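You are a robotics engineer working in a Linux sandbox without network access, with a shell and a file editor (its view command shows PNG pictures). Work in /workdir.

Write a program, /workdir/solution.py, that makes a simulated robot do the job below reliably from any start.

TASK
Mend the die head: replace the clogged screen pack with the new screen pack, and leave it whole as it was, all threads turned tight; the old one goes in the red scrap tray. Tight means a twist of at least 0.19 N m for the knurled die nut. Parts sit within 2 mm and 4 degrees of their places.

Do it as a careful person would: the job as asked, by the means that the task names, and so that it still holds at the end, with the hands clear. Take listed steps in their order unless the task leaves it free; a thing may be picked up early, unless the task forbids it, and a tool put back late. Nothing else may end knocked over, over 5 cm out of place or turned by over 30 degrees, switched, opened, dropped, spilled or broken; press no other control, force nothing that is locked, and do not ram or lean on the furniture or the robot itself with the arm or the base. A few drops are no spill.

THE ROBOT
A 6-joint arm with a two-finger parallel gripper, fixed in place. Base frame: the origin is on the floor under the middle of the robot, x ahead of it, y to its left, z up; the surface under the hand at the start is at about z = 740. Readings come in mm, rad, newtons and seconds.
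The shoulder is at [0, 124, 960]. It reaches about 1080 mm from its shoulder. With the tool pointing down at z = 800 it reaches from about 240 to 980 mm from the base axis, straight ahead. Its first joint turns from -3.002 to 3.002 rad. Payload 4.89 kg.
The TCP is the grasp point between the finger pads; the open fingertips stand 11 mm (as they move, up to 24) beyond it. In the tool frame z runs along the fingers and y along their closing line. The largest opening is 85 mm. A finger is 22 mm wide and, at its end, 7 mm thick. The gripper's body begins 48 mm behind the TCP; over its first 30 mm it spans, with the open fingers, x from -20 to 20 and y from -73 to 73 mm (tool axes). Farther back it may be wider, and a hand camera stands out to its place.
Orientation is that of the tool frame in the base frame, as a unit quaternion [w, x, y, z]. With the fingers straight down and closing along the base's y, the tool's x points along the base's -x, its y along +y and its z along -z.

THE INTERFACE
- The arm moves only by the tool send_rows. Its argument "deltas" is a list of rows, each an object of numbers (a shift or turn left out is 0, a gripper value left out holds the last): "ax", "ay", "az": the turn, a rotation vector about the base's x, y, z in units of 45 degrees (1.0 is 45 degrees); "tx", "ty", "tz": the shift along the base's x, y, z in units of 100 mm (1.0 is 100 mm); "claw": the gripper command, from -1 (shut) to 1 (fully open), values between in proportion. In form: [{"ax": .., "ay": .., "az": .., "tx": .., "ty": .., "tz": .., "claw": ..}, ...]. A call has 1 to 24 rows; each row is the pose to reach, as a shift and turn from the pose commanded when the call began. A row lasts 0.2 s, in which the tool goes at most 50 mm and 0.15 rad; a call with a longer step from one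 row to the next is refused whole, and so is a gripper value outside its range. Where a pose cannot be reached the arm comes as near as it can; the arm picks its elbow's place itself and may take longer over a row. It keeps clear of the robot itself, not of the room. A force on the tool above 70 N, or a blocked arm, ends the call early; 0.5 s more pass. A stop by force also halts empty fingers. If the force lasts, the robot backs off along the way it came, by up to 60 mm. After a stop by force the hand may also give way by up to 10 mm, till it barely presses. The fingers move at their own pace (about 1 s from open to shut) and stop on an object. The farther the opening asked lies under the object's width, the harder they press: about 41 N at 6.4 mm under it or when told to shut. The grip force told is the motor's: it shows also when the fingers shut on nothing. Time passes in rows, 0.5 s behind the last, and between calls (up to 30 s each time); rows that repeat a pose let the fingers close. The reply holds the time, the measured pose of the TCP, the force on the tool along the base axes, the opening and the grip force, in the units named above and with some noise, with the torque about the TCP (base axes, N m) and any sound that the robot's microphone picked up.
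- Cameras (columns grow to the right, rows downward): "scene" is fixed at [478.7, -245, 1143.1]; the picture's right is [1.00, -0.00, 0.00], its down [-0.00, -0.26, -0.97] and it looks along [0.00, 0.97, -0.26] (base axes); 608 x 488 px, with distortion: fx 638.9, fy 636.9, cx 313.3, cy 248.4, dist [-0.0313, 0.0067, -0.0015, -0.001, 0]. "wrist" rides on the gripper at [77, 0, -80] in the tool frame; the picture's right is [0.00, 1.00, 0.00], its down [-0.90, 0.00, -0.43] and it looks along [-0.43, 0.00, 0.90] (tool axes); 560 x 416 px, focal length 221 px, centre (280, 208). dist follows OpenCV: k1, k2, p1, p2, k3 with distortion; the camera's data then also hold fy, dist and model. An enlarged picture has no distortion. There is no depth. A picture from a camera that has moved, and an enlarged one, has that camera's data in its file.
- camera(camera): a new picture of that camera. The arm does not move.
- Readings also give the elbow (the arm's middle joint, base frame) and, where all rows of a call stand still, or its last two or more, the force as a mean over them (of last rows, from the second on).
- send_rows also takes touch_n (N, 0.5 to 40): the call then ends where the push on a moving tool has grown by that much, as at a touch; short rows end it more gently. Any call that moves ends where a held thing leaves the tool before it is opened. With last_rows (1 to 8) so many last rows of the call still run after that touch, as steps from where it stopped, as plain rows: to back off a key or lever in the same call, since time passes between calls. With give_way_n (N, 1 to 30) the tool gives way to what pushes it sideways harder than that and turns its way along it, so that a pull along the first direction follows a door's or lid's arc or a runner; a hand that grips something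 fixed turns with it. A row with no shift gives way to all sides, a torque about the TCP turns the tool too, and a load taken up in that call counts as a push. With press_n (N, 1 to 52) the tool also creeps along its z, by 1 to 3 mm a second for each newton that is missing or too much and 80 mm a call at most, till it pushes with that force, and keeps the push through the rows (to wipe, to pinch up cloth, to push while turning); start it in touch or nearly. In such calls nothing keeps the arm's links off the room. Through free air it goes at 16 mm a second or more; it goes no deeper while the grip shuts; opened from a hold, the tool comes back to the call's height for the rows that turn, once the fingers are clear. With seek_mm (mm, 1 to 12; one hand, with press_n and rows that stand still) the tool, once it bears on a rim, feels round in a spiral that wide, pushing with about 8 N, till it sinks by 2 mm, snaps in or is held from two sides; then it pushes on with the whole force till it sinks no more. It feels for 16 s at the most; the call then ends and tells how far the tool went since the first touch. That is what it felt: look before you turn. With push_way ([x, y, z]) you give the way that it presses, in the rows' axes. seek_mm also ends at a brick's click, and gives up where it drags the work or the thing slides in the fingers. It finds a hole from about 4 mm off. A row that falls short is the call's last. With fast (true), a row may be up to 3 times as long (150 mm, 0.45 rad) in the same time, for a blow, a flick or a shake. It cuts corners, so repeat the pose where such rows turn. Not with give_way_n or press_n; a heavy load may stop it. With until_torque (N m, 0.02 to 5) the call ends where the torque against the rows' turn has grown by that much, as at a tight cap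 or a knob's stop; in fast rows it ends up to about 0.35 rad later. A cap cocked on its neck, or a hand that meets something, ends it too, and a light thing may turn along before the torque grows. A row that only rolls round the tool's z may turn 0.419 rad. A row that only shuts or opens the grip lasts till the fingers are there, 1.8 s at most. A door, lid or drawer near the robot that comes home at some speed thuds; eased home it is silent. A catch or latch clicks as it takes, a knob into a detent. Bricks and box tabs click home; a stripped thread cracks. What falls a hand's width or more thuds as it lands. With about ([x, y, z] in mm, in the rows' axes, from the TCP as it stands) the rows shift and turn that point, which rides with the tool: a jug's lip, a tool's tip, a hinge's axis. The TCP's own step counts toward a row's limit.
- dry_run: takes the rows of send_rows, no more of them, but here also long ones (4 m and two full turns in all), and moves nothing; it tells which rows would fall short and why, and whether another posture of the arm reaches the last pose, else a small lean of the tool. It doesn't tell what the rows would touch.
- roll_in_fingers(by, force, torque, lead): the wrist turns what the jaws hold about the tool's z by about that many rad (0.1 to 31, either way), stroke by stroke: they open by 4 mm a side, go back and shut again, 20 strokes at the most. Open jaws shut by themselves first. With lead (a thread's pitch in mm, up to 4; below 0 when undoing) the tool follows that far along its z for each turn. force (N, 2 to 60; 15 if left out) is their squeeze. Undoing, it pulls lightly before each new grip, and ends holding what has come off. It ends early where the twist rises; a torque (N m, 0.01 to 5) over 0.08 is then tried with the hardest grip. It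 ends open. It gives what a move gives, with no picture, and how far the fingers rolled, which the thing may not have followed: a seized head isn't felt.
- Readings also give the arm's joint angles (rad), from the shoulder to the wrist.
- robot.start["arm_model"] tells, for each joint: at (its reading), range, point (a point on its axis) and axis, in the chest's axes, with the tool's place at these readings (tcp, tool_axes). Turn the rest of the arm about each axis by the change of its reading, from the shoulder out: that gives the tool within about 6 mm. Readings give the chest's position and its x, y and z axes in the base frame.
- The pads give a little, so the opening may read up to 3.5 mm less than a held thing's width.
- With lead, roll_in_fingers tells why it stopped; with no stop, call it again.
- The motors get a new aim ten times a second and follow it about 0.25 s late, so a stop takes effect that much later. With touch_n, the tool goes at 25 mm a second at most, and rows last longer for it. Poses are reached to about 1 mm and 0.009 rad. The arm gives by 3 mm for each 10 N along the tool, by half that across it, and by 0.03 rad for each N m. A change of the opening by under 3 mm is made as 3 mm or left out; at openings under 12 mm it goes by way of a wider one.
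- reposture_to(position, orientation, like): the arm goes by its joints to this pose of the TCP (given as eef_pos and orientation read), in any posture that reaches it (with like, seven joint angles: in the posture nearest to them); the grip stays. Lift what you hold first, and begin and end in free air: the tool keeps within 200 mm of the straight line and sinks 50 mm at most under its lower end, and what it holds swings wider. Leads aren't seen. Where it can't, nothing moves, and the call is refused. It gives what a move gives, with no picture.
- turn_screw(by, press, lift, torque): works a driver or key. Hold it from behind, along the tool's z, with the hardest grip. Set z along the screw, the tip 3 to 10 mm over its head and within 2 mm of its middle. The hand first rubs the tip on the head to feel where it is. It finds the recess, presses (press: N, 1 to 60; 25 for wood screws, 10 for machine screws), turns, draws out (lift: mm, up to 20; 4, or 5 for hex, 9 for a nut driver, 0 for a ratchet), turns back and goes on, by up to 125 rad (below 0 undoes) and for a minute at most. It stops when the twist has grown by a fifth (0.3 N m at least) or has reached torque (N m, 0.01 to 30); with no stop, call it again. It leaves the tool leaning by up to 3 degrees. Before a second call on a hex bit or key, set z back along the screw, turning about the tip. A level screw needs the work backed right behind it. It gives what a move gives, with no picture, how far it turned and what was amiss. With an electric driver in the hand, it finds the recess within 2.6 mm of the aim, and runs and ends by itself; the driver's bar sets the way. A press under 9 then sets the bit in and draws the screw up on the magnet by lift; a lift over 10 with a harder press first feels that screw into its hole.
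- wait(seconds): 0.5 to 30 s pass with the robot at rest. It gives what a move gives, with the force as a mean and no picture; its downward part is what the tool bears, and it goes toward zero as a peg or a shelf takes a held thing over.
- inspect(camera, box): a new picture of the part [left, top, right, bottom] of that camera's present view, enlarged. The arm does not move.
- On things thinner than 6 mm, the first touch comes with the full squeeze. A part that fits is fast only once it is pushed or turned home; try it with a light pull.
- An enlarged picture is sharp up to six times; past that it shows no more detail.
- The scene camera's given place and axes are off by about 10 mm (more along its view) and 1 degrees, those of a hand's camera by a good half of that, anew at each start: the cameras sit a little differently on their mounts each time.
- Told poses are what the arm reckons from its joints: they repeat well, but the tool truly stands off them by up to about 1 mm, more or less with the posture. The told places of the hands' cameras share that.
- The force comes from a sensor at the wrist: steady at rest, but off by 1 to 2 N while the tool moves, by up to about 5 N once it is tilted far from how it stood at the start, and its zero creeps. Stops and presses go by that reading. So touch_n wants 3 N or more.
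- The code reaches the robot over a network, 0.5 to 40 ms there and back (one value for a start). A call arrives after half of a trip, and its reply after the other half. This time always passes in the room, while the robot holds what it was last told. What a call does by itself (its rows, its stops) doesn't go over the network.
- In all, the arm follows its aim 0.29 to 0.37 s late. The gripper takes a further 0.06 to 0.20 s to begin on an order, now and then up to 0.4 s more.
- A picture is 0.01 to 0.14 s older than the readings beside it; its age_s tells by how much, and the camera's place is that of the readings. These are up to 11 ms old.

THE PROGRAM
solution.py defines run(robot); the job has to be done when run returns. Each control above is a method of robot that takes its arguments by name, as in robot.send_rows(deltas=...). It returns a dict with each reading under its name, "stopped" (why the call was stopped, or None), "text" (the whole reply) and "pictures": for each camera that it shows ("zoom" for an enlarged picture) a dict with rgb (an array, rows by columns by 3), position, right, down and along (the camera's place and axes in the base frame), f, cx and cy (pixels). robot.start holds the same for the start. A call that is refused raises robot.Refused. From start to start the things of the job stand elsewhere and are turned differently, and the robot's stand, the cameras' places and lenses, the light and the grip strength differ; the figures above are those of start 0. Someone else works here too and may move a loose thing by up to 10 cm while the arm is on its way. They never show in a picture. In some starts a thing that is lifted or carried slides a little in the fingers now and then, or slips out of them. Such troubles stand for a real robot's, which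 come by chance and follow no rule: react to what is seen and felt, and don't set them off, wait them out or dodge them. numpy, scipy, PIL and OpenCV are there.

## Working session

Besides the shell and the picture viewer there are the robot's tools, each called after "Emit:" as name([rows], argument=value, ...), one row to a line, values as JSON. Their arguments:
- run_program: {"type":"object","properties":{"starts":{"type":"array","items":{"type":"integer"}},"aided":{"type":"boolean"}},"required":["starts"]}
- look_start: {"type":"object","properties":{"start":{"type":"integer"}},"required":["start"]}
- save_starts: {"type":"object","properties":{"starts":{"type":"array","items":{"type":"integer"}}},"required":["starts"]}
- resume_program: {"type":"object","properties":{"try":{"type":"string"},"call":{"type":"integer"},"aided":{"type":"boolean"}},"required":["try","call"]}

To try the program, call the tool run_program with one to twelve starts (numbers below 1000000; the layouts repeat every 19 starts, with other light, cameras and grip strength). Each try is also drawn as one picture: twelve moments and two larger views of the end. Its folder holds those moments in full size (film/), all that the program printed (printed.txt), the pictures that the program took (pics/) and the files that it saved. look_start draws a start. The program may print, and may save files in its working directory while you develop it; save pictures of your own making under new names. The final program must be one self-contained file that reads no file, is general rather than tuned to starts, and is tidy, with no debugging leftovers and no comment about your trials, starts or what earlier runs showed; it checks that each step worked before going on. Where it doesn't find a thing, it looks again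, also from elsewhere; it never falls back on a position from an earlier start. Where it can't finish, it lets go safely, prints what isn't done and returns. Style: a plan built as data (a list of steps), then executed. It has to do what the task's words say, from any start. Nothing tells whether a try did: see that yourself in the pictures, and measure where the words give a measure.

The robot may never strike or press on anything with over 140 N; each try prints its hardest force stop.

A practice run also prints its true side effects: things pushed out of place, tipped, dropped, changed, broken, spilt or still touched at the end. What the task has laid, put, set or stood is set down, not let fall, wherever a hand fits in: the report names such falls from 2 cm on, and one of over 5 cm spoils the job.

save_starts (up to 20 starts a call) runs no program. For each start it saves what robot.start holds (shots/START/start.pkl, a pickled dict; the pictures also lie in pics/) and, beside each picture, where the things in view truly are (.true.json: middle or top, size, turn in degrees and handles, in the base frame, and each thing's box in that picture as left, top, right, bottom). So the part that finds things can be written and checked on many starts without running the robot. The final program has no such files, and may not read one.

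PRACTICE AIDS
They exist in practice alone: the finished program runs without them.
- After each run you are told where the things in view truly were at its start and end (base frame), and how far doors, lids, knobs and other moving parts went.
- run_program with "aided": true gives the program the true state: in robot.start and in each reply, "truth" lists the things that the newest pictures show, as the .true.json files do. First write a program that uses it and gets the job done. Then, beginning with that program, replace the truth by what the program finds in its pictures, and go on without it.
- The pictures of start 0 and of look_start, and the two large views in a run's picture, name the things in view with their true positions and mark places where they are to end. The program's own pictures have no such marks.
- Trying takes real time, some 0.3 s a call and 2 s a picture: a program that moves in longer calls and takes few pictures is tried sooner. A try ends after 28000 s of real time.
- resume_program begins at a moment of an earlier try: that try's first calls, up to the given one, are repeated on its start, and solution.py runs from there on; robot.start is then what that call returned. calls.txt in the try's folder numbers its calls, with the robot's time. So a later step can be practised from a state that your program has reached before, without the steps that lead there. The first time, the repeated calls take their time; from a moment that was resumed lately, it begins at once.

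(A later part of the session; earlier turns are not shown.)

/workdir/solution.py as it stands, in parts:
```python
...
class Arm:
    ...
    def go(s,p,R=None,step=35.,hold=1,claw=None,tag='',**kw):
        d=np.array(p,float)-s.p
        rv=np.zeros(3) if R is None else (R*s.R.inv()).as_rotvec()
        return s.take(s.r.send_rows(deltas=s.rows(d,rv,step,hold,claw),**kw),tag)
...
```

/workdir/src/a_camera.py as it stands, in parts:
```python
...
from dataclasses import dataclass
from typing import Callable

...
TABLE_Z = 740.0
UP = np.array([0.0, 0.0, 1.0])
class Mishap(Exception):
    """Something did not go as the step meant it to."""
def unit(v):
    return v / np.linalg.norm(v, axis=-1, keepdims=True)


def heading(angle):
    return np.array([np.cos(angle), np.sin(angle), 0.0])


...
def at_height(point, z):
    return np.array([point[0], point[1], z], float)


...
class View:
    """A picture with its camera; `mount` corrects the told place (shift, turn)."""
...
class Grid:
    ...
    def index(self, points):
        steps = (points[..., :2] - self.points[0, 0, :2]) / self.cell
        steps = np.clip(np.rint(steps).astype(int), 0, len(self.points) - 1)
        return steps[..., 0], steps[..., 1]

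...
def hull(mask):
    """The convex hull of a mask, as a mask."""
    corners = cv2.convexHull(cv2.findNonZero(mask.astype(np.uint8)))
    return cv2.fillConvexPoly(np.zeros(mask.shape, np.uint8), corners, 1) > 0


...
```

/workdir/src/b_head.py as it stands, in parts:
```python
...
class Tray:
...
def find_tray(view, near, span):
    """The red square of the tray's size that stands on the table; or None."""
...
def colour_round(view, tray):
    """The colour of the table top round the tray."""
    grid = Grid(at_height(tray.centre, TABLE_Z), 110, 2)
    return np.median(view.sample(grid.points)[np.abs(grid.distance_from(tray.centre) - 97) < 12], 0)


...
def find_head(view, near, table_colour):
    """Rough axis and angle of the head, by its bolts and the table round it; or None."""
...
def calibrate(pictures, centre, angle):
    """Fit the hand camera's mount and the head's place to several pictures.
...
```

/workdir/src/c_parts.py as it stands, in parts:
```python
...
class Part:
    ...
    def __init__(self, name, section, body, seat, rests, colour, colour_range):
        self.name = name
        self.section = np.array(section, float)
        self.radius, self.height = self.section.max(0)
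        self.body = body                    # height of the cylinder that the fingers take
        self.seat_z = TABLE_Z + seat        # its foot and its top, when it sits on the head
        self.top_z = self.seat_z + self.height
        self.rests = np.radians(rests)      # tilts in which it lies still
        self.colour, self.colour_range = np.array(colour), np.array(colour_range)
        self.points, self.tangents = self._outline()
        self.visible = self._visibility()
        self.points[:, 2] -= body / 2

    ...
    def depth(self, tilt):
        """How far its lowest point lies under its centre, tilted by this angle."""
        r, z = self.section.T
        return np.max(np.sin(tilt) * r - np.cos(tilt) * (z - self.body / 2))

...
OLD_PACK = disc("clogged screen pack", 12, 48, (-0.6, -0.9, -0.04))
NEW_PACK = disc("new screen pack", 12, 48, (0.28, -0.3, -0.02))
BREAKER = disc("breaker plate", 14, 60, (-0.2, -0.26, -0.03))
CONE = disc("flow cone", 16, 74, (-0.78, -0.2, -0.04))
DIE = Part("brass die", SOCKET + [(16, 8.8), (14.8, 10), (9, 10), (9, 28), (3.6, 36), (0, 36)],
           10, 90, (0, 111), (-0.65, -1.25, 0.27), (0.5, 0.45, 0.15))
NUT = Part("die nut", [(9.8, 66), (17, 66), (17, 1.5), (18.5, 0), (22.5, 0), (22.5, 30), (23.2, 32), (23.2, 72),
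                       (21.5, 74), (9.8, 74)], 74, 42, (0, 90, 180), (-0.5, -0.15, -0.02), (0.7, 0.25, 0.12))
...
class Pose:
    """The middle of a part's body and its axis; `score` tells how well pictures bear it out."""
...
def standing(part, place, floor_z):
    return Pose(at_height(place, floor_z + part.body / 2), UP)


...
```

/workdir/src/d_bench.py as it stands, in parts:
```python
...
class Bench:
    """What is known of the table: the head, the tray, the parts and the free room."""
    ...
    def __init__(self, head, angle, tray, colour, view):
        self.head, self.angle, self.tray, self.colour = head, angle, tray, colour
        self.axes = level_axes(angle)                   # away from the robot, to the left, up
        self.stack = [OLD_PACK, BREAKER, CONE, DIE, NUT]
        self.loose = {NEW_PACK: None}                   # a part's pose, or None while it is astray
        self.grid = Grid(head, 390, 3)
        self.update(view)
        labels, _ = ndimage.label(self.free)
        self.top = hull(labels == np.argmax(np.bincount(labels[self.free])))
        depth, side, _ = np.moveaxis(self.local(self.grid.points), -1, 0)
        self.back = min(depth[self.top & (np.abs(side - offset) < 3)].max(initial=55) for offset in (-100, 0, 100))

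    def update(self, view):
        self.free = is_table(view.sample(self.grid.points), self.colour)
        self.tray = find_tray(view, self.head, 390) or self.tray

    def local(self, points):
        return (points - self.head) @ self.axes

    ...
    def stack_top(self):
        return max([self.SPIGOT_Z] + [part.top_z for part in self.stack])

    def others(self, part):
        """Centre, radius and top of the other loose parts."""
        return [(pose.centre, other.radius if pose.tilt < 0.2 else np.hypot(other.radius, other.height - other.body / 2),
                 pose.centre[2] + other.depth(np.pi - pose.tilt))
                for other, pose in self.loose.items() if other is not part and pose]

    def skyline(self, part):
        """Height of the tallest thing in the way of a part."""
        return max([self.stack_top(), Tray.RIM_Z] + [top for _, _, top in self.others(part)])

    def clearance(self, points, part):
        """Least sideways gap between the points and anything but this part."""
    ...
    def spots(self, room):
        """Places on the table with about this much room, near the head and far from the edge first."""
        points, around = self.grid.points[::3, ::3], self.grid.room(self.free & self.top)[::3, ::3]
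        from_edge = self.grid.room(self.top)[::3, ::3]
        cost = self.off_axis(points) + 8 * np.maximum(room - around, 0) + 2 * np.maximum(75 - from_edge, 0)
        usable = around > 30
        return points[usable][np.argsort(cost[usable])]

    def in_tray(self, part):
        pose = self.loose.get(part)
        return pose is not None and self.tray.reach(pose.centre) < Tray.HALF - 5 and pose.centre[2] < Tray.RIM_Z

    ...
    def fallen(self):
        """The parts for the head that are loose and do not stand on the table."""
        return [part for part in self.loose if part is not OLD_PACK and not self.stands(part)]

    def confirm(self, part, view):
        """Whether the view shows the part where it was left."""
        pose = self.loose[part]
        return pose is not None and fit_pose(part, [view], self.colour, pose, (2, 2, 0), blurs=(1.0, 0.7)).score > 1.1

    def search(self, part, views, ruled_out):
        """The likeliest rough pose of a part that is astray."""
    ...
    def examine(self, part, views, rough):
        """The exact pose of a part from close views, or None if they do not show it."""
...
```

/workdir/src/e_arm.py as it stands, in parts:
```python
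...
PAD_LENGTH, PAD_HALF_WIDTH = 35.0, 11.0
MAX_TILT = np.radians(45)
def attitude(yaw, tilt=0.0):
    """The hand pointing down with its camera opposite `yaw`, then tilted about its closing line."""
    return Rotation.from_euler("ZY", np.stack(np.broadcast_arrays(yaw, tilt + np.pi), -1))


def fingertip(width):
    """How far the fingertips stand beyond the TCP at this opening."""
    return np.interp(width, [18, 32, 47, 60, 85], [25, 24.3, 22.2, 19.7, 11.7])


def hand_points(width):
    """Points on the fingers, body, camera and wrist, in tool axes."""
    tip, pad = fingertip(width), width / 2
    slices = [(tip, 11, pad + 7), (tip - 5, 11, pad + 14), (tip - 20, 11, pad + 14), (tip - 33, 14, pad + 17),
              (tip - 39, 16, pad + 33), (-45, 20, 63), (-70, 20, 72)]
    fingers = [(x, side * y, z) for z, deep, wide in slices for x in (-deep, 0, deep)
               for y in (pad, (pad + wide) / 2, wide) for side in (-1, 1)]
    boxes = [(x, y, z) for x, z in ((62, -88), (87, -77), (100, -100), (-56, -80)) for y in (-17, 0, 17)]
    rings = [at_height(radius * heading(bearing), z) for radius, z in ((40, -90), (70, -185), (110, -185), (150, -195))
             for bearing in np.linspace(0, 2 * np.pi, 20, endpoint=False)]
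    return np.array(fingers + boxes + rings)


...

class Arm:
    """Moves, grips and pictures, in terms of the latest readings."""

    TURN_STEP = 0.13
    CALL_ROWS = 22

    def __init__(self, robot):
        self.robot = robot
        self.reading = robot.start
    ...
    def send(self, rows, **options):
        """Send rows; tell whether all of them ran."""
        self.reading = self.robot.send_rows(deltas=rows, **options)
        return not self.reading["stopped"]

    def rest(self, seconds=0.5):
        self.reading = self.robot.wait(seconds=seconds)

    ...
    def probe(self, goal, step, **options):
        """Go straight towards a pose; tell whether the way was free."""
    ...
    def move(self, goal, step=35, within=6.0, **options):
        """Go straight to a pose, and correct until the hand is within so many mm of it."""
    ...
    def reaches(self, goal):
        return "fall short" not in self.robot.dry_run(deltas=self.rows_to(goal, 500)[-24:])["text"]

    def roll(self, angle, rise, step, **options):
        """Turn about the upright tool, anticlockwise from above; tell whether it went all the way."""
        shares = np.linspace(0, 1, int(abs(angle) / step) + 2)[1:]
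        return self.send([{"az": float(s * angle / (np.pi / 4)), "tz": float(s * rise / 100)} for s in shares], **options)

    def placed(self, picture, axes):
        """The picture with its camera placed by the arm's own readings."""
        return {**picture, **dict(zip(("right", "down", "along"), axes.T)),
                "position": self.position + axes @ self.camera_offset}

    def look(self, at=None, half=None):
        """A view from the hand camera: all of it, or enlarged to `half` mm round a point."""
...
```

```bash
cd /workdir && python3 - <<'E'
p='src/e_arm.py';s=open(p).read()
a=s.index('def hand_points');b=s.index('class Arm:')
s=s[:a]+'''def gripper_points(width):
    """Points on the fingers, the body and the camera, in tool axes."""
    tip, pad = fingertip(width), width / 2
    slices = [(tip, 11, pad + 7), (tip - 5, 11, pad + 14), (tip - 20, 11, pad + 14), (tip - 33, 14, pad + 17),
              (tip - 39, 16, pad + 33), (-45, 20, 63), (-70, 20, 72)]
    fingers = [(x, side * y, z) for z, deep, wide in slices for x in (-deep, 0, deep)
               for y in (pad, (pad + wide) / 2, wide) for side in (-1, 1)]
    boxes = [(x, y, z) for x, z in ((62, -88), (87, -77), (100, -100), (-56, -80)) for y in (-17, 0, 17)]
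    body = [at_height(42 * heading(bearing), z) for z in (-90, -125, -160) for bearing in np.arange(8) * np.pi / 4]
    return np.array(fingers + boxes + body)


@dataclass
class Hand:
    """A pose of the hand."""
    position: np.ndarray
    yaw: float
    tilt: float = 0.0

    def at(self, z):
        return Hand(at_height(self.position, z), self.yaw, self.tilt)

    def points(self, width):
        """Points on the gripper and on the undersides of the three wrist joints."""
        rotation = attitude(self.yaw, self.tilt)
        along = rotation.apply(UP)
        last = self.position - 242 * along
        left = unit(np.cross(UP, last))
        middle = last + 100 * unit(np.cross(left, along))
        bowl = 58 * unit(np.array([(x, y, z) for x in (-1, 0, 1) for y in (-1, 0, 1) for z in (-1, -0.1)]))
        joints = [joint + bowl for joint in (last, middle, middle - 127 * left)]
        return np.vstack([self.position + rotation.apply(gripper_points(width))] + joints)


@dataclass
class Hold:
    """A part in the fingers, with its centre and axis in tool axes."""
    part: Part
    centre: np.ndarray
    axis: np.ndarray

    def tilt(self, hand_tilt):
        return np.arccos(np.clip(attitude(0, hand_tilt).apply(self.axis)[..., 2], -1, 1))

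    def hang(self, hand_tilt):
        """How far the part or the fingertips reach below the TCP."""
        tips = fingertip(2 * self.part.radius) * np.cos(hand_tilt) + PAD_HALF_WIDTH * abs(np.sin(hand_tilt))
        return max(tips, self.part.depth(self.tilt(hand_tilt)) - attitude(0, hand_tilt).apply(self.centre)[2])

    def righting(self):
        """The hand's tilt that gives the part its most upright rest, and the angle then left to do."""
        tilts = np.linspace(-MAX_TILT, MAX_TILT, 91)
        left = np.min([rest + 3.5 * np.abs(self.tilt(tilts) - rest) for rest in self.part.rests], 0)
        return tilts[np.argmin(left)], left.min()

    def hand_for(self, floor, yaw, tilt):
        """The pose of the hand in which the part just touches a point of support."""
        position = floor - attitude(yaw, tilt).apply(self.centre)
        return Hand(at_height(position, floor[2] + self.hang(tilt)), yaw, tilt)


def grasp(part, pose, yaw, tilt=0.0, above_floor=2.0):
    """The hand's pose and its hold, with the pads as far over the part as palm and floor allow."""
    rotation = attitude(yaw, tilt)
    along = rotation.apply(UP)
    past_centre = min(6, PAD_LENGTH - part.body / 2 * abs(along @ pose.axis))
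    lowest_corner = past_centre * np.cos(tilt) + PAD_HALF_WIDTH * abs(np.sin(tilt))
    offset = along * (fingertip(2 * part.radius) - past_centre)
    offset -= UP * max(0, lowest_corner + above_floor - part.depth(pose.tilt))
    return Hand(pose.centre - offset, yaw, tilt), Hold(part, *rotation.inv().apply([offset, pose.axis]))


'''+s[b:]
s=s.replace('''    def placed(self''','''    def twist(self):
        """The torque against a clockwise turn."""
        return self.reading["moment"][2]

    def placed(self''')
open(p,'w').write(s)
p='src/c_parts.py';s=open(p).read()
s=s.replace('''        self.body = body    ''','''        self.open_width, self.grip_width = 2 * self.radius + 14, 2 * self.radius - 8
        self.body = body    ''')
open(p,'w').write(s)
E
cat > src/f_job.py <<'E'


# -------------------------------------------------------------------- the job

SEARCH_Z, SURVEY_Z = TABLE_Z + 310, TABLE_Z + 210
CALIBRATION_VIEWS = [(0, 230, 25), (75, 220, 25), (-75, 220, 25), (0, 170, 0),      # turn, height, step ahead
                     (40, 190, 10), (-40, 190, 10), (90, 240, 0), (-90, 240, 0)]
SURVEY_STATION = (-65, 0)                                                           # ahead and left of the head
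SEARCH_STATIONS = [((-65, -150), (-65, 150)), ((0, -100), (0, 100)), ((-140, -60), (-140, 60)),
                   ((-40, -260), (-40, 260))]
CLOSE_STATIONS = ((10, 0), (-35, -75), (-35, 75))
PITCH, NUT_TURNS = 2.0, 4
NUT_TIGHT_TOP = NUT.top_z - PITCH * NUT_TURNS
NUT_FEELER = 28             # opening at which the fingertips pass the die and meet the nut
FIRM_TWIST, ENOUGH_TWIST = 0.42, 0.3
HEIGHT_SLACK = 1.2
SAFE_GAP = 7.0


class Job:
    """The skills that the plan is made of, and how far the work has come."""

    def __init__(self, robot):
        self.arm = Arm(robot)
        self.bench = None
        self.hold = None
        self.level = None           # by how much the arm reads heights too high
        self.searches = 0
        self.seated = set()
        self.unscrewed = self.tight = self.checked = False

    # ---- getting about

    def station(self, near, offset, z):
        return Hand(at_height(near + self.bench.axes[:, :2] @ offset, z), self.bench.angle)

    def on_axis(self, z, turn=0.0):
        return Hand(at_height(self.bench.head, z), self.bench.angle + turn)

    def hover(self, goal):
        """Rise just clear of everything, and go to the goal or over it."""
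        here = self.arm.hand
        hang = max(map(self.hold.hang, np.linspace(here.tilt, goal.tilt, 5))) if self.hold else 28
        clear_z = self.bench.skyline() + 10 + hang
        if here.position[2] < clear_z - 2:
            self.arm.move(here.at(clear_z), step=20)
        self.arm.move(goal.at(max(clear_z, goal.position[2])), step=25 if self.hold else 40)
        self.check_hold()

    def descend(self, goal):
        """Come down on a pose from above, ready to stop at a touch."""
        self.hover(goal)
        self.arm.move(goal, step=8, touch_n=7)
        self.arm.move(goal, within=0.35)

    def check_hold(self):
        if self.hold and self.arm.width < self.hold.part.grip_width + 3:
            raise Mishap(f"the {self.hold.part.name} is not in the fingers")

    # ---- looking and feeling

    def view_from(self, station, at=None, half=None):
        self.hover(station)
        return self.arm.look(at, half)

    def sweep_for_head(self):
        """Look down on the table, first where the scene camera shows the tray, till the head is in view."""
        arm = self.arm
        tray = find_tray(View(arm.robot.camera(camera="scene")["pictures"]["scene"]), arm.position, 800)
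        towards = tray.centre if tray else arm.position
        arm.front = np.arctan2(towards[1], towards[0])
        arm.move(arm.hand.at(max(arm.position[2], SEARCH_Z)))
        for bearing in arm.front + np.array([0, -0.2, 0.2, -0.5, 0.5, 0.9, -0.9]):
            arm.move(Hand(at_height(730 * heading(bearing), SEARCH_Z), bearing))
            view = arm.look()
            tray = find_tray(view, arm.position, 450)
            head = tray and find_head(view, tray.centre, colour_round(view, tray))
            if head:
                return *head, tray, colour_round(view, tray)
        raise Mishap("the die head and the tray are not in view")

    def locate_head(self):
        """Find the head, and fit its place and the hand camera's mount to views from all round it."""
        arm = self.arm
        head, angle, tray, colour = self.sweep_for_head()
        arm.front = angle
        pictures = []
        for turn, height, ahead in CALIBRATION_VIEWS:
            yaw = angle + np.radians(turn)
            arm.move(Hand(at_height(head + ahead * heading(yaw), TABLE_Z + height), yaw))
            pictures.append(arm.look(at_height(head, TABLE_Z + 50), 68).picture)
            if len(pictures) >= 4:
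                mount, axis, true_angle, sound = calibrate(pictures, head, angle)
                if sound:
                    arm.mount = mount
                    arm.move(Hand(at_height(axis + SURVEY_STATION[0] * heading(angle), SURVEY_Z), angle))
                    self.bench = Bench(axis, true_angle, tray, colour, arm.look())
                    return
        raise Mishap("the views of the die head do not agree")

    def survey(self):
        """Look over the table; find again whatever is not where it was."""
        bench = self.bench
        views = [self.view_from(self.station(bench.head, SURVEY_STATION, SURVEY_Z))]
        bench.update(views[0])
        astray = [part for part in bench.loose if not bench.confirm(part, views[0])]
        if astray:
            bench.loose.update(dict.fromkeys(astray))
            offsets = SEARCH_STATIONS[self.searches % len(SEARCH_STATIONS)]
            views += [self.view_from(self.station(bench.head, offset, SURVEY_Z)) for offset in offsets]
            for part in astray:
                bench.loose[part] = self.seek(part, views)
            self.searches = self.searches + 1 if None in bench.loose.values() else 0

    def seek(self, part, views):
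        """Look closely at the likeliest places of a part; its pose, or None."""
        ruled_out = []
        for _ in range(3):
            rough = self.bench.search(part, views, ruled_out)
            if rough.score < 0.15:
                break
            z = max(rough.centre[2] + 85, TABLE_Z + 165)
            close = [self.view_from(self.station(rough.centre, offset, z), rough.centre, part.height + 25)
                     for offset in CLOSE_STATIONS]
            pose = self.bench.examine(part, close, rough)
            if pose:
                return pose
            ruled_out.append(rough.centre)
        return None

    def feel(self, below, opening=0):
        """Height of the first thing under `below` that the fingertips meet on the head."""
        tip = fingertip(opening)
        self.hover(self.on_axis(below + tip))
        self.arm.grip(opening)
        self.descend(self.on_axis(below + tip))
        if self.arm.probe(self.on_axis(Bench.SPIGOT_Z + tip - 4), 1.2, touch_n=4):
            raise Mishap("the fingers met nothing on the head")
        height = self.arm.position[2] - tip - (self.level or 0)
        self.arm.move(self.arm.hand.at(self.arm.position[2] + 8))
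        return height

    # ---- taking and setting down

    def best_grasp(self, part):
        """The grasp in reach that keeps clear of other things and can best stand the part up."""
        bench, pose = self.bench, self.bench.loose[part]
        if pose is None:
            raise Mishap(f"the {part.name} is not to be seen")
        if np.sin(pose.tilt) < 0.2:
            turns = np.radians(np.arange(-135, 136, 15))
        else:
            turns = (np.arctan2(pose.axis[1], pose.axis[0]) - bench.angle) % np.pi - np.array([0, np.pi])
        options = []
        for turn, tilt, above_floor in product(turns, np.linspace(-MAX_TILT, MAX_TILT, 7), (2, 7)):
            hand, hold = grasp(part, pose, bench.angle + turn, tilt, above_floor)
            crowding = max(0, SAFE_GAP - bench.clearance(hand.points(part.open_width), part))
            to_do = 0 if part is OLD_PACK else hold.righting()[1]
            options.append((to_do + crowding + 0.4 * abs(tilt) + 0.1 * abs(turn) + 0.5 * above_floor, hand, hold))
        for _, hand, hold in sorted(options, key=lambda option: option[0])[:40]:
            if self.arm.reaches(hand):
                return hand, hold
        raise Mishap(f"the {part.name} is out of reach")

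    def take(self, part):
        """Grip a part, on the head or loose, and lift it a little."""
        arm, bench = self.arm, self.bench
        self.survey()
        if part in bench.stack:
            hand, hold = grasp(part, standing(part, bench.head, part.seat_z), bench.angle)
        else:
            hand, hold = self.best_grasp(part)
        arm.grip(part.open_width)
        self.descend(hand)
        if part in bench.loose:
            pose = bench.loose[part]
            seen = fit_pose(part, [arm.look(pose.centre, part.height + 12)], bench.colour, pose, (4, 4, 0))
            if seen.score < 0.8:
                bench.loose[part] = None
                raise Mishap(f"the {part.name} is no longer where it was seen")
            hand.position += seen.centre - pose.centre
            arm.move(hand, within=0.35)
        arm.grip(part.grip_width)
        self.unlist(part)
        if arm.width > 2 * part.radius + 2.5:
            raise Mishap(f"the {part.name} is askew between the fingers")
        del bench.loose[part]
        self.hold = hold
        self.check_hold()
        arm.move(hand.at(hand.position[2] + 8), step=2)

    def unlist(self, part):
        """Count a part as astray; what is then on top of the stack wants checking again."""
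        if part in self.bench.stack:
            self.bench.stack.remove(part)
            self.seated &= set(self.bench.stack[:-1])
        self.bench.loose[part] = None

    def set_down(self, hand, feel_from=10):
        """Lower the held part till it touches, near this pose of the hand, and let go."""
        arm, part, z = self.arm, self.hold.part, hand.position[2]
        self.descend(hand.at(z + feel_from))
        arm.probe(hand.at(z - 7), *((2, ) if part is NUT else (1.2, )), touch_n=8 if part is NUT else 4)
        self.check_hold()
        if arm.position[2] > z + 10:
            raise Mishap(f"the {part.name} met something on its way down")
        arm.grip(part.open_width - 3)
        self.hold = None

    def parking(self, tilts):
        """A free spot and a yaw at which the hand has room in all these tilts."""
        bench, hold = self.bench, self.hold
        turns = np.radians([0, 30, -30, 60, -60, 90, -90] if len(tilts) == 1 else [90, -90, 60, -60, 30, -30, 0])
        for wanted, spot in product((SAFE_GAP + 5, 2), bench.spots(75 if hold.part is NUT else 50)[:300]):
            for turn in turns:
                hands = [hold.hand_for(spot, bench.angle + turn, tilt) for tilt in tilts]
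                hands = hands[:1] + [hand.at(TABLE_Z + 27) for hand in hands[1:]]
                if all(bench.clearance(hand.points(hold.part.open_width), None) > wanted for hand in hands) \
                        and all(map(self.arm.reaches, hands)):
                    return spot, hands[0]
        raise Mishap("there is no free room on the table")

    def park(self):
        """Set the held part down on the table, as nearly upright as the hand can turn it."""
        hold = self.hold
        tilt, to_do = hold.righting()
        spot, hand = self.parking([tilt] if to_do < 1.4 else [tilt, -MAX_TILT, MAX_TILT])
        self.set_down(hand)
        squarely = abs(tilt) < 0.01 and to_do < 0.01
        self.bench.loose[hold.part] = standing(hold.part, spot, TABLE_Z) if squarely else None
        self.hover(hand)

    # ---- the nut

    def turn_nut(self, way, strokes, **options):
        """Turn the nut in half turns (way 1 undoes); tell whether all of them ran."""
        arm, start = self.arm, self.on_axis(NUT.top_z - 18, -way * np.pi / 2)
        arm.grip(NUT.open_width)
        self.descend(start)
        for _ in range(strokes):
            arm.grip(NUT.grip_width)
            if arm.width < NUT.grip_width + 3:
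                raise Mishap("the nut is not between the fingers")
            ran = arm.roll(way * np.pi, way * PITCH / 2, 0.14 if options else 0.3, **options)
            arm.grip(NUT.open_width - 3)
            if not ran:
                return False
            arm.roll(-way * np.pi, -way * PITCH / 2, 0.4)
            if np.linalg.norm(arm.position - start.position) > 0.8:
                arm.move(start, within=0.35)
        return True

    def snug_nut(self):
        """Turn the nut on in small steps till the twist is firm; the greatest twist felt."""
        arm = self.arm
        arm.grip(NUT.open_width)
        self.descend(self.on_axis(NUT.top_z - 18, 0.5))
        zero, most = arm.twist(), 0.0
        arm.grip(NUT.grip_width)
        for _ in range(40):
            arm.roll(-0.04 if most < 0.25 else -0.015, 0, 0.1)
            most = max(most, arm.twist() - zero)
            if most >= FIRM_TWIST:
                break
        arm.grip(NUT.open_width)
        return most

    def nut_top(self):
        return self.feel(NUT.top_z + 12, NUT_FEELER)

    # ---- the steps

    def unscrew(self):
        if self.level is None:
            self.level = self.feel(DIE.top_z + 6) - DIE.top_z
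        self.turn_nut(1, 2 * NUT_TURNS + 1)
        if self.nut_top() < NUT.top_z - HEIGHT_SLACK:
            raise Mishap("the nut has not come up its thread")
        self.unscrewed = True

    def take_off(self, part):
        self.take(part)
        self.park()

    def stand_up(self):
        """Move one fallen part nearer to standing on the table."""
        self.survey()
        for part in self.bench.fallen()[:1]:
            self.take_off(part)
            self.survey()

    def scrap(self):
        bench = self.bench
        self.take(OLD_PACK)
        self.hover(Hand(bench.tray.centre, bench.angle))
        bench.tray = find_tray(self.arm.look(), bench.head, 390) or bench.tray
        yaw = bench.angle + (bench.tray.angle - bench.angle + np.pi / 4) % (np.pi / 2) - np.pi / 4
        self.set_down(self.hold.hand_for(bench.tray.centre, yaw, self.arm.hand.tilt))
        bench.loose[OLD_PACK] = standing(OLD_PACK, bench.tray.centre, Tray.FLOOR_Z)
        self.survey()

    def centre(self, part):
        """Nudge the top part onto the head's axis by closing the fingers on it from two sides."""
        self.arm.grip(part.open_width)
        for turn in (np.pi / 2, 0):
            hand, _ = grasp(part, standing(part, self.bench.head, part.seat_z), self.bench.angle + turn)
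            self.descend(hand)
            self.arm.grip(part.grip_width)
            self.arm.grip(part.open_width)

    def sits(self, part):
        top = self.nut_top() if part is NUT else self.feel(part.top_z + 9)
        return abs(top - part.top_z) < HEIGHT_SLACK

    def seat(self, part):
        bench = self.bench
        if part not in bench.stack:
            self.take(part)
            if abs(self.arm.hand.tilt) > 0.1 or self.hold.tilt(0) > 0.01:
                return self.park()
            hand = self.hold.hand_for(at_height(bench.head, part.seat_z), bench.angle, 0)
            self.set_down(hand, feel_from=66 if part is NUT else 10)
            bench.stack.append(part)
        if not self.sits(part):
            self.centre(part)
            if not self.sits(part):
                self.take_off(part)
                self.unlist(part)
                raise Mishap(f"the {part.name} does not sit down in its place")
        self.seated.add(part)

    def tighten(self):
        self.turn_nut(-1, 2 * NUT_TURNS + 4, until_torque=0.15)
        if self.nut_top() > NUT_TIGHT_TOP + HEIGHT_SLACK:
            self.turn_nut(1, 2 * NUT_TURNS + 1)
            self.take_off(NUT)
            raise Mishap("the nut did not run down its thread")
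        twist = self.snug_nut()
        if twist < ENOUGH_TWIST:
            raise Mishap(f"the nut took a twist of only {twist:.2f} N m")
        print(f"nut tightened to {twist:.2f} N m")
        self.tight = True

    def finish(self):
        self.survey()
        self.arm.grip(85)
        self.checked = True

    # ---- after a mishap

    def take_stock(self, lost):
        """Feel how much of the stack still stands, and whether the lost part fell back onto it."""
        bench = self.bench
        top = self.feel(DIE.top_z + (55 if lost is NUT else 20))
        if lost is not NUT and lost.seat_z == bench.stack_top() - 5 and top > lost.top_z - HEIGHT_SLACK:
            del bench.loose[lost]
            bench.stack.append(lost)
        for part in bench.stack[::-1]:
            if top < part.top_z - HEIGHT_SLACK:
                self.unlist(part)
        self.seated &= set(bench.stack[:-1])

    def regroup(self):
        """Get the hand empty and clear, and learn how things stand."""
        arm = self.arm
        arm.rest(2)
        if self.bench is None:
            return
        if self.hold is None:
            arm.grip(max(arm.width + 12, 40))
        elif arm.width < self.hold.part.grip_width + 3:
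            lost, self.hold = self.hold.part, None
            self.unlist(lost)
            arm.grip(lost.open_width)
            arm.move(arm.hand.at(SURVEY_Z))
            self.take_stock(lost)
        else:
            self.survey()
            self.park()
        self.hover(arm.hand)

    def withdraw(self):
        """Set down what is held, wherever that is, and take the hand away."""
        arm = self.arm
        if self.hold:
            arm.probe(arm.hand.at(TABLE_Z + 20), 3, touch_n=6)
        arm.grip(min(arm.width + 14, 85))
        arm.probe(arm.hand.at(max(arm.position[2], SURVEY_Z)), 20)
E
cat > src/g_plan.py <<'E'


# ------------------------------------------------------------------- the plan

@dataclass(frozen=True)
class Step:
    text: str
    action: Callable[[Job], None]
    done: Callable[[Job], bool]


def take_off_step(part):
    return Step(f"take off the {part.name}", lambda job: job.take_off(part),
                lambda job: part not in job.bench.stack or OLD_PACK not in job.bench.stack)


def seat_step(part):
    return Step(f"seat the {part.name}", lambda job: job.seat(part), lambda job: part in job.seated)


PLAN = [
    Step("find the die head", Job.locate_head, lambda job: job.bench is not None),
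    Step("have the loose parts found and standing", Job.stand_up, lambda job: not job.bench.fallen()),
    Step("unscrew the die nut", Job.unscrew, lambda job: job.unscrewed),
    *(take_off_step(part) for part in (NUT, DIE, CONE, BREAKER)),
    Step("put the clogged screen pack in the scrap tray", Job.scrap, lambda job: job.bench.in_tray(OLD_PACK)),
    *(seat_step(part) for part in (NEW_PACK, BREAKER, CONE, DIE, NUT)),
    Step("tighten the die nut", Job.tighten, lambda job: job.tight),
    Step("look the work over with the hand clear", Job.finish, lambda job: job.checked),
]
TRIES_PER_STEP = 10


def open_steps(job):
    return [step for step in PLAN if job.bench is None or not step.done(job)]


def attempt(job, text, action):
    """Run an action; tell whether it went through."""
    try:
        action(job)
    except (Mishap, job.arm.robot.Refused) as trouble:
        print(f"{text}: {trouble}")
        return False
    return True


def run(robot):
    """Always work on the first step whose goal does not hold, so that undone work is done again."""
    job, tries = Job(robot), Counter()
    while steps := open_steps(job):
        step = steps[0]
        tries[step] += 1
        if tries[step] > TRIES_PER_STEP:
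            break
        if not attempt(job, step.text, step.action):
            if not any(attempt(job, "regroup", Job.regroup) for _ in range(4)):
                break
    if steps := open_steps(job):
        attempt(job, "withdraw", Job.withdraw)
        print("NOT DONE:", "; ".join(step.text for step in steps))
    else:
        print("done: the die head is whole, with the new screen pack in it")
E
python3 - <<'E'
p='/workdir/src/a_camera.py';s=open(p).read()
s=s.replace("from typing import","from itertools import product\nfrom typing import");open(p,'w').write(s)
p='/workdir/src/d_bench.py';s=open(p).read()
s=s.replace('''    def skyline(self, part):
        """Height of the tallest thing in the way of a part."""
        return max([self.stack_top(), Tray.RIM_Z] + [top for _, _, top in self.others(part)])''','''    def skyline(self):
        """Height of the tallest thing on the table."""
        return max([self.stack_top()] + [top for _, _, top in self.others(None)])''');open(p,'w').write(s)
p='/workdir/src/f_job.py';s=open(p).read()
s=s.replace("*((2, ) if part is NUT else (1.2, )), touch_n","1.2, touch_n");open(p,'w').write(s)
E
cat > dev.py <<'E'


# ==== development hooks ====
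import pickle as _pk, time as _time, traceback as _tb
np.set_printoptions(precision=2, suppress=True, linewidth=200)
_log = None; _job = None; _truth = {}; _data = []
def L(*a): print('%6.1f' % _job.arm.reading['t'], *a, file=_log, flush=True)
def _fmt(x):
    if isinstance(x, Part): return x.name
    if isinstance(x, Pose): return 'Pose(%s tilt %.0f az %.0f s %.2f)' % (x.centre.round(1), np.degrees(x.tilt), np.degrees(np.arctan2(x.axis[1], x.axis[0])), x.score)
    if isinstance(x, Hand): return 'Hand(%s %.0f %.0f)' % (x.position.round(1), np.degrees(x.yaw), np.degrees(x.tilt))
    if isinstance(x, Hold): return 'Hold(%s %s)' % (x.centre.round(1), x.axis.round(2))
    if isinstance(x, (tuple, list)): return '(' + ' '.join(map(_fmt, x)) + ')'
    if isinstance(x, View): return 'V'
    if isinstance(x, float): return '%.2f' % x
    return str(x)
def _wrap(cls, name, save=False):
    f = getattr(cls, name)
    def g(self, *a, **k):
        if save: b = {**self.__dict__, 'loose': {p.name: q and (q.centre, q.axis) for p, q in self.loose.items()}, 'stack': [p.name for p in self.stack], 'tray': (self.tray.centre, self.tray.angle), 'grid': None}
        r = f(self, *a, **k)
        L(name, _fmt(a), '->', _fmt(r))
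        if save:
            _data.append(dict(kind=name, t=_job.arm.reading['t'], part=a[0].name, pics=[v.picture for v in a[1]], mount=_job.arm.mount, bench=b, arg=(a[2].centre, a[2].axis) if name == 'examine' else a[2], out=r and (r.centre, r.axis, r.score), truth=dict(_truth)))
            _pk.dump(_data, open('data.pkl', 'wb'))
        return r
    setattr(cls, name, g)
for n in ('feel', 'best_grasp', 'parking', 'snug_nut', 'turn_nut', 'centre', 'sweep_for_head'): _wrap(Job, n)
for n in ('search', 'examine'): _wrap(Bench, n, True)
_fit = fit_pose
def fit_pose(part, views, colour, guess, shift, *a, **k):
    r = _fit(part, views, colour, guess, shift, *a, **k)
    if tuple(shift) == (4, 4, 0): L('lastlook', part.name, 'shift', (r.centre - guess.centre) @ _job.bench.axes, 's %.2f' % r.score)
    elif len(views) == 1 and r.score < 1.6: L('confirm', part.name, 's %.2f' % r.score)
    return r
_sd = Job.set_down
def _set_down(self, hand, **k):
    g = self.arm.grip
    def grip(w):
        L('set_down', self.hold.part.name, _fmt(hand), 'off', self.arm.position - hand.position, 'F', self.arm.reading['contact_force']); g(w)
    self.arm.grip = grip
    try: _sd(self, hand, **k)
    finally: del self.arm.grip
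Job.set_down = _set_down
_roll = Arm.roll
def _r(self, angle, *a, **k):
    w = self.width; r = _roll(self, angle, *a, **k)
    if w < 50: L('  roll %.3f' % angle, r, 'F', self.reading['contact_force'], 'M', self.reading['moment'][2], 'w', w, self.reading['gripper_force'], 'yaw %.0f' % np.degrees(self.hand.yaw))
    return r
Arm.roll = _r
_att = attempt
def attempt(job, text, action):
    global _job
    _job = job; L('STEP', text); t = _time.time()
    def act(job):
        try: action(job)
        except Exception as e:
            L('MISHAP', repr(e)[:200], _fmt(job.arm.hand), 'w', job.arm.width, [f.name for f in _tb.extract_tb(e.__traceback__)][1:]); raise
    r = _att(job, text, act)
    if text.startswith('find') and r: L('bench', job.bench.head, 'angle %.1f back %.0f' % (np.degrees(job.bench.angle), job.bench.back), job.arm.mount, job.bench.colour)
    return r
class _Spy:
    def __init__(s, r): s._r = r
    def __getattr__(s, n):
        f = getattr(s._r, n)
        if n in ('start', 'Refused'): return f
        def g(**k):
            r = f(**k)
            for t in r.get('truth', []): _truth[t['name']] = t
            if r.get('heard'): L('heard', r['heard'])
            return r
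        return g
_run = run
def run(robot):
    global _log
    _log = open('log.txt', 'w'); _run(_Spy(robot))
E
cat > build.sh <<'E'
#!/bin/sh
# build.sh [extra files]
cat src/[a-g]_*.py "$@" > solution.py && python3 -c "import solution"
E
chmod +x build.sh && ./build.sh dev.py && wc -l solution.py
```

```text
1291 solution.py
```

Emit:
run_program(starts=[2001])

```text
start 2001: the program ran to its end; ended at 426 s after 275 calls; force stops 0; side effects: die nozzle on the floor; picture: runs/015_start2001/film.png
truly, at the start (base frame, mm): new screen pack middle [591.0, 489.0, 748.0], turned 60.0 degrees; brass die middle [620.0, 596.0, 848.0], turned -45.0 degrees; knurled die nut middle [620.0, 596.0, 811.0], turned -45.0 degrees; die scrap top [468.0, 651.0, 744.0], turned -29.0 degrees
truly, at the end (base frame, mm): new screen pack middle [591.0, 489.0, 748.0], turned 60.0 degrees; breaker plate middle [620.0, 596.0, 809.0], turned -45.0 degrees; flow cone middle [619.0, 597.0, 824.0], turned -45.0 degrees; knurled die nut middle [716.0, 503.0, 777.0], turned 137.0 degrees; clogged screen pack middle [620.0, 596.0, 796.0], turned -45.0 degrees; die scrap top [468.0, 651.0, 744.0], turned -29.0 degrees; red scrap tray middle [468.0, 651.0, 755.0], turned -29.0 degrees; die head leaflet middle [758.0, 703.0, 873.0], turned -42.0 degrees; white sensor lead middle [314.0, 927.0, 743.0]; yellow sensor lead middle [240.0, 853.0, 743.0]; empty spool middle [823.0, 1012.0, 963.0], turned -45.0 degrees
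take off the brass die: a move was stopped: stopped in row 5: the held thing left the tool; the commanded pose is now the measured one
have the loose parts found and standing: the brass die is not to be seen
have the loose parts found and standing: the brass die is not to be seen
have the loose parts found and standing: the brass die is not to be seen
have the loose parts found and standing: the brass die is not to be seen
have the loose parts found and standing: the brass die is not to be seen
have the loose parts found and standing: the brass die is not to be seen
have the loose parts found and standing: the brass die is not to be seen
have the loose parts found and standing: the brass die is not to be seen
have the loose parts found and standing: the brass die is not to be seen
NOT DONE: have the loose parts found and standing; take off the flow cone; take off the breaker plate; put the clogged screen pack in the scrap tray; seat the new screen pack; seat the breaker plate; seat the flow cone; seat the brass die; seat the die nut; tighten the die nut; look the work over with the hand clear
```

```bash
cd /workdir && cut -c1-230 runs/015_start2001/log.txt | head -60; wc -l src/* solution.py
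```

```text
   0.0 STEP find the die head
   4.2 sweep_for_head () -> ([612.19 600.84 752.5 ] 0.80 Tray(centre=array([464.19, 655.34, 744.  ]), angle=np.float64(1.0768549791489108)) [131.85 156.08 165.  ])
  22.6 bench [619.28 596.59 740.  ] angle 44.9 back 166 [-3.45 -5.39 -6.2  -0.01 -0.    0.  ] [131.85 156.08 165.  ]
  22.6 STEP have the loose parts found and standing
  27.9 search (new screen pack (V V V) ()) -> Pose([589.3 488.6 751. ] tilt 180 az 0 s 3.07)
  43.9 examine (new screen pack (V V V) Pose([589.3 488.6 751. ] tilt 180 az 0 s 3.07)) -> Pose([590.1 488.6 746. ] tilt 0 az 0 s 2.80)
  43.9 STEP unscrew the die nut
  66.7 feel (872.00) -> 864.80
  83.6   roll 3.142 True F [1.3, -0.5, 0.6] M -0.04 w 46.8 38.2 yaw 135
  91.3   roll 3.142 True F [0.2, -0.1, 0.6] M -0.02 w 46.8 31.2 yaw 135
 100.9   roll 3.142 True F [0.7, -0.7, 0.7] M -0.05 w 46.8 38.2 yaw 135
 108.6   roll 3.142 True F [4.0, 1.7, 1.0] M -0.05 w 46.8 31.1 yaw 135
 117.7   roll 3.142 True F [1.0, -0.1, 1.1] M -0.05 w 46.8 38.6 yaw 135
 125.8   roll 3.142 True F [3.3, 1.7, 0.6] M -0.05 w 46.8 31.1 yaw 135
 134.8   roll 3.142 True F [1.2, 0.2, 1.0] M -0.06 w 46.8 39.6 yaw 135
 142.5   roll 3.142 True F [2.5, 0.0, 0.5] M -0.01 w 46.8 31.5 yaw 135
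 151.9   roll 3.142 True F [0.7, -0.3, -0.9] M -0.01 w 46.8 38.4 yaw 135
 156.5 turn_nut (1 9) -> True
 170.8 feel (868.00 28) -> 855.90
 170.8 STEP take off the die nut
 185.9 parking ((0.00)) -> ([715.28 503.59 740.  ] Hand([715.3 503.6 801.3] 45 0))
 203.3 set_down die nut Hand([715.3 503.6 801.3] 45 0) off [ 0.62 -0.09  0.02] F [0.2, -0.2, -1.7]
 207.6 STEP take off the brass die
 222.5 parking ((0.00)) -> ([535.28 539.59 740.  ] Hand([535.3 539.6 766.3] 45 0))
 224.9 MISHAP Mishap('a move was stopped: stopped in row 5: the held thing left the tool; the commanded pose is now the measured one') Hand([549.  548.8 871.4] 45 -1) w 23.9 ['<lambda>', 'take_off', 'park', '_set_down', 'set_down'
 224.9 STEP regroup
 224.9 heard thud, thud, thud
 249.0 feel (886.00) -> 835.10
 251.1 STEP have the loose parts found and standing
 257.7 search (brass die (V V V) ()) -> Pose([607.3 887.6 756.6] tilt 111 az 90 s 0.07)
 264.7 search (brass die (V V V) ()) -> Pose([604.3 863.6 756.6] tilt 111 az 90 s 0.06)
 264.7 MISHAP Mishap('the brass die is not to be seen') Hand([549.  667.  949.9] 45 0) w 0.0 ['stand_up', 'take_off', 'take', 'g', 'best_grasp']
 264.7 STEP regroup
 270.7 STEP have the loose parts found and standing
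 277.0 search (brass die (V V V) ()) -> Pose([664.3 851.6 756.6] tilt 111 az 45 s 0.06)
 286.0 search (brass die (V V V) ()) -> Pose([691.3 785.6 756.6] tilt 111 az 22 s 0.07)
 286.0 MISHAP Mishap('the brass die is not to be seen') Hand([406.7 752.5 949.3] 45 -0) w 40.0 ['stand_up', 'take_off', 'take', 'g', 'best_grasp']
 286.0 STEP regroup
 291.7 STEP have the loose parts found and standing
 298.4 search (brass die (V V V) ()) -> Pose([676.3 818.6 756.6] tilt 111 az 45 s 0.09)
 304.8 search (brass die (V V V) ()) -> Pose([649.3 815.6 756.6] tilt 111 az 45 s 0.08)
 304.8 MISHAP Mishap('the brass die is not to be seen') Hand([548.6 667.8 950.8] 45 -0) w 52.0 ['stand_up', 'take_off', 'take', 'g', 'best_grasp']
 304.8 STEP regroup
 310.6 STEP have the loose parts found and standing
 315.3 search (brass die (V V V) ()) -> Pose([274.3 695.6 745. ] tilt 0 az 0 s 0.00)
 324.4 search (brass die (V V V) ()) -> Pose([274.3 695.6 745. ] tilt 0 az 0 s 0.00)
 324.4 MISHAP Mishap('the brass die is not to be seen') Hand([409.2 752.1 950.3] 45 0) w 64.1 ['stand_up', 'take_off', 'take', 'g', 'best_grasp']
 324.4 STEP regroup
 331.1 STEP have the loose parts found and standing
 337.7 search (brass die (V V V) ()) -> Pose([607.3 890.6 756.6] tilt 111 az 90 s 0.08)
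 343.9 search (brass die (V V V) ()) -> Pose([646.3 815.6 756.6] tilt 111 az 45 s 0.08)
 343.9 MISHAP Mishap('the brass die is not to be seen') Hand([548.8 668.  949.1] 45 0) w 76.0 ['stand_up', 'take_off', 'take', 'g', 'best_grasp']
 343.9 STEP regroup
 349.4 STEP have the loose parts found and standing
 354.2 search (brass die (V V V) ()) -> Pose([274.3 695.6 745. ] tilt 0 az 0 s 0.00)
 362.4 search (brass die (V V V) ()) -> Pose([844.3 590.6 756.6] tilt 111 az 68 s 0.11)
 362.4 MISHAP Mishap('the brass die is not to be seen') Hand([407.5 752.8 950. ] 45 -0) w 84.8 ['stand_up', 'take_off', 'take', 'g', 'best_grasp']
 362.4 STEP regroup
 367.9 STEP have the loose parts found and standing
 374.6 search (brass die (V V V) ()) -> Pose([676.3 818.6 756.6] tilt 111 az 45 s 0.09)
   134 src/a_camera.py
   133 src/b_head.py
   178 src/c_parts.py
   124 src/d_bench.py
   195 src/e_arm.py
   388 src/f_job.py
    63 src/g_plan.py
  1291 solution.py
  2506 total
```

View /workdir/runs/015_start2001/film.png

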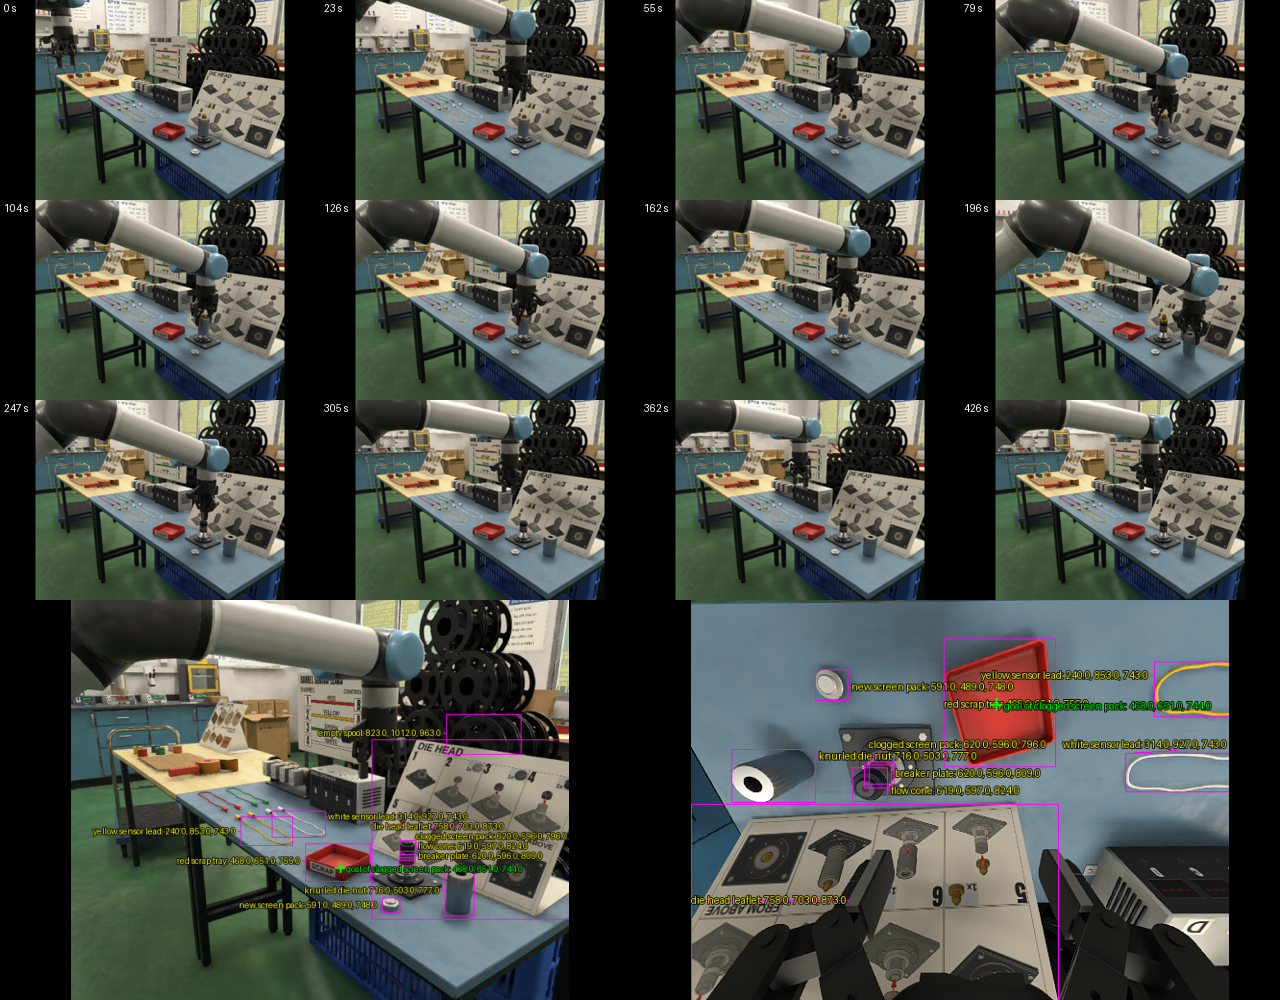

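```bash
cd /workdir && python3 - <<'E'
p='/workdir/src/d_bench.py';s=open(p).read()
old=s[s.index("        labels, _ = ndimage.label(self.free)"):s.index("    def update(")]
new='''        labels, _ = ndimage.label(self.free)
        bare = labels == np.argmax(np.bincount(labels[self.free]))
        depth, side, _ = np.moveaxis(self.local(self.grid.points), -1, 0)
        self.back = np.median([depth[bare & (np.abs(side - offset) < 3)].max(initial=self.PLATE_HALF[0])
                               for offset in (-105, -90, -75, 75, 90, 105)])        # the leaflet's foot
        self.top = hull(bare) & (depth < self.back + 15)

'''
s=s.replace(old,new);open(p,'w').write(s)
E
cat > exp3.py <<'E'
def run(robot):
    global _log,_job
    _log=open('log.txt','w'); robot=_Spy(robot); job=_job=Job(robot); arm=job.arm
    job.locate_head(); b=job.bench; L('bench',b.head,b.back)
    rng=np.random.default_rng(int(abs(robot.start['eef_pos'][0]*10+robot.start['pictures']['wrist']['rgb'].sum())))
    names={NUT:'knurled die nut'}
    arm.grip(58); job.hover(job.on_axis(838,-np.pi/2)); arm.move(job.on_axis(838,-np.pi/2),within=.4)
    for i in range(9):
        arm.grip(38); _roll(arm,np.pi,1,.41); arm.grip(57); _roll(arm,-np.pi,-1,.41)
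    for part in (NUT,DIE,CONE,BREAKER,OLD_PACK):
        th=rng.choice([90,180,270]); r=rng.uniform(10,75); v=rng.choice([4,12,25])
        d=heading(b.angle+np.radians(th))
        hand,hold=grasp(part,standing(part,b.head,part.seat_z),b.angle+np.radians(th-180))
        arm.grip(part.open_width); job.hover(hand); arm.move(hand,within=.5); arm.grip(part.grip_width)
        if arm.width<part.grip_width+3: L('missing',part.name); b.stack.remove(part); continue
        b.stack.remove(part)
        arm.probe(hand.at(b.stack_top()+4+hold.hang(0)),10)
        n=int((r+2.5*v)/v)+1; k0=max(0,int(round(r/v))-1)
        rows=[dict(tx=float(d[0]*v*(k+1)/100),ty=float(d[1]*v*(k+1)/100),claw=float((part.grip_width if k<k0 else part.open_width)/42.5-1)) for k in range(n)]
        arm.send(rows); arm.grip(part.open_width); arm.rest(3); arm.move(arm.hand.at(950)); robot.camera(camera='scene')
        _truth.pop(names.get(part,part.name),None)
        job.view_from(job.station(b.head,SURVEY_STATION,SURVEY_Z)); robot.camera(camera='scene')
        t=_truth.get(names.get(part,part.name))
        L('DROP',part.name[:9],'th',th,'r %.0f v %d'%(r,v*5),'->',t and (b.local(np.array(t['centre'],float)).round(),t['tilt']))
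        b.loose[part]=None
    job.survey()
    for p,q in b.loose.items():
        t=_truth.get(names.get(p,p.name)); L('RES',p.name,_fmt(q),t and (t['centre'],t['tilt']))
E
./build.sh dev.py exp3.py
```

```text
(no output)
```

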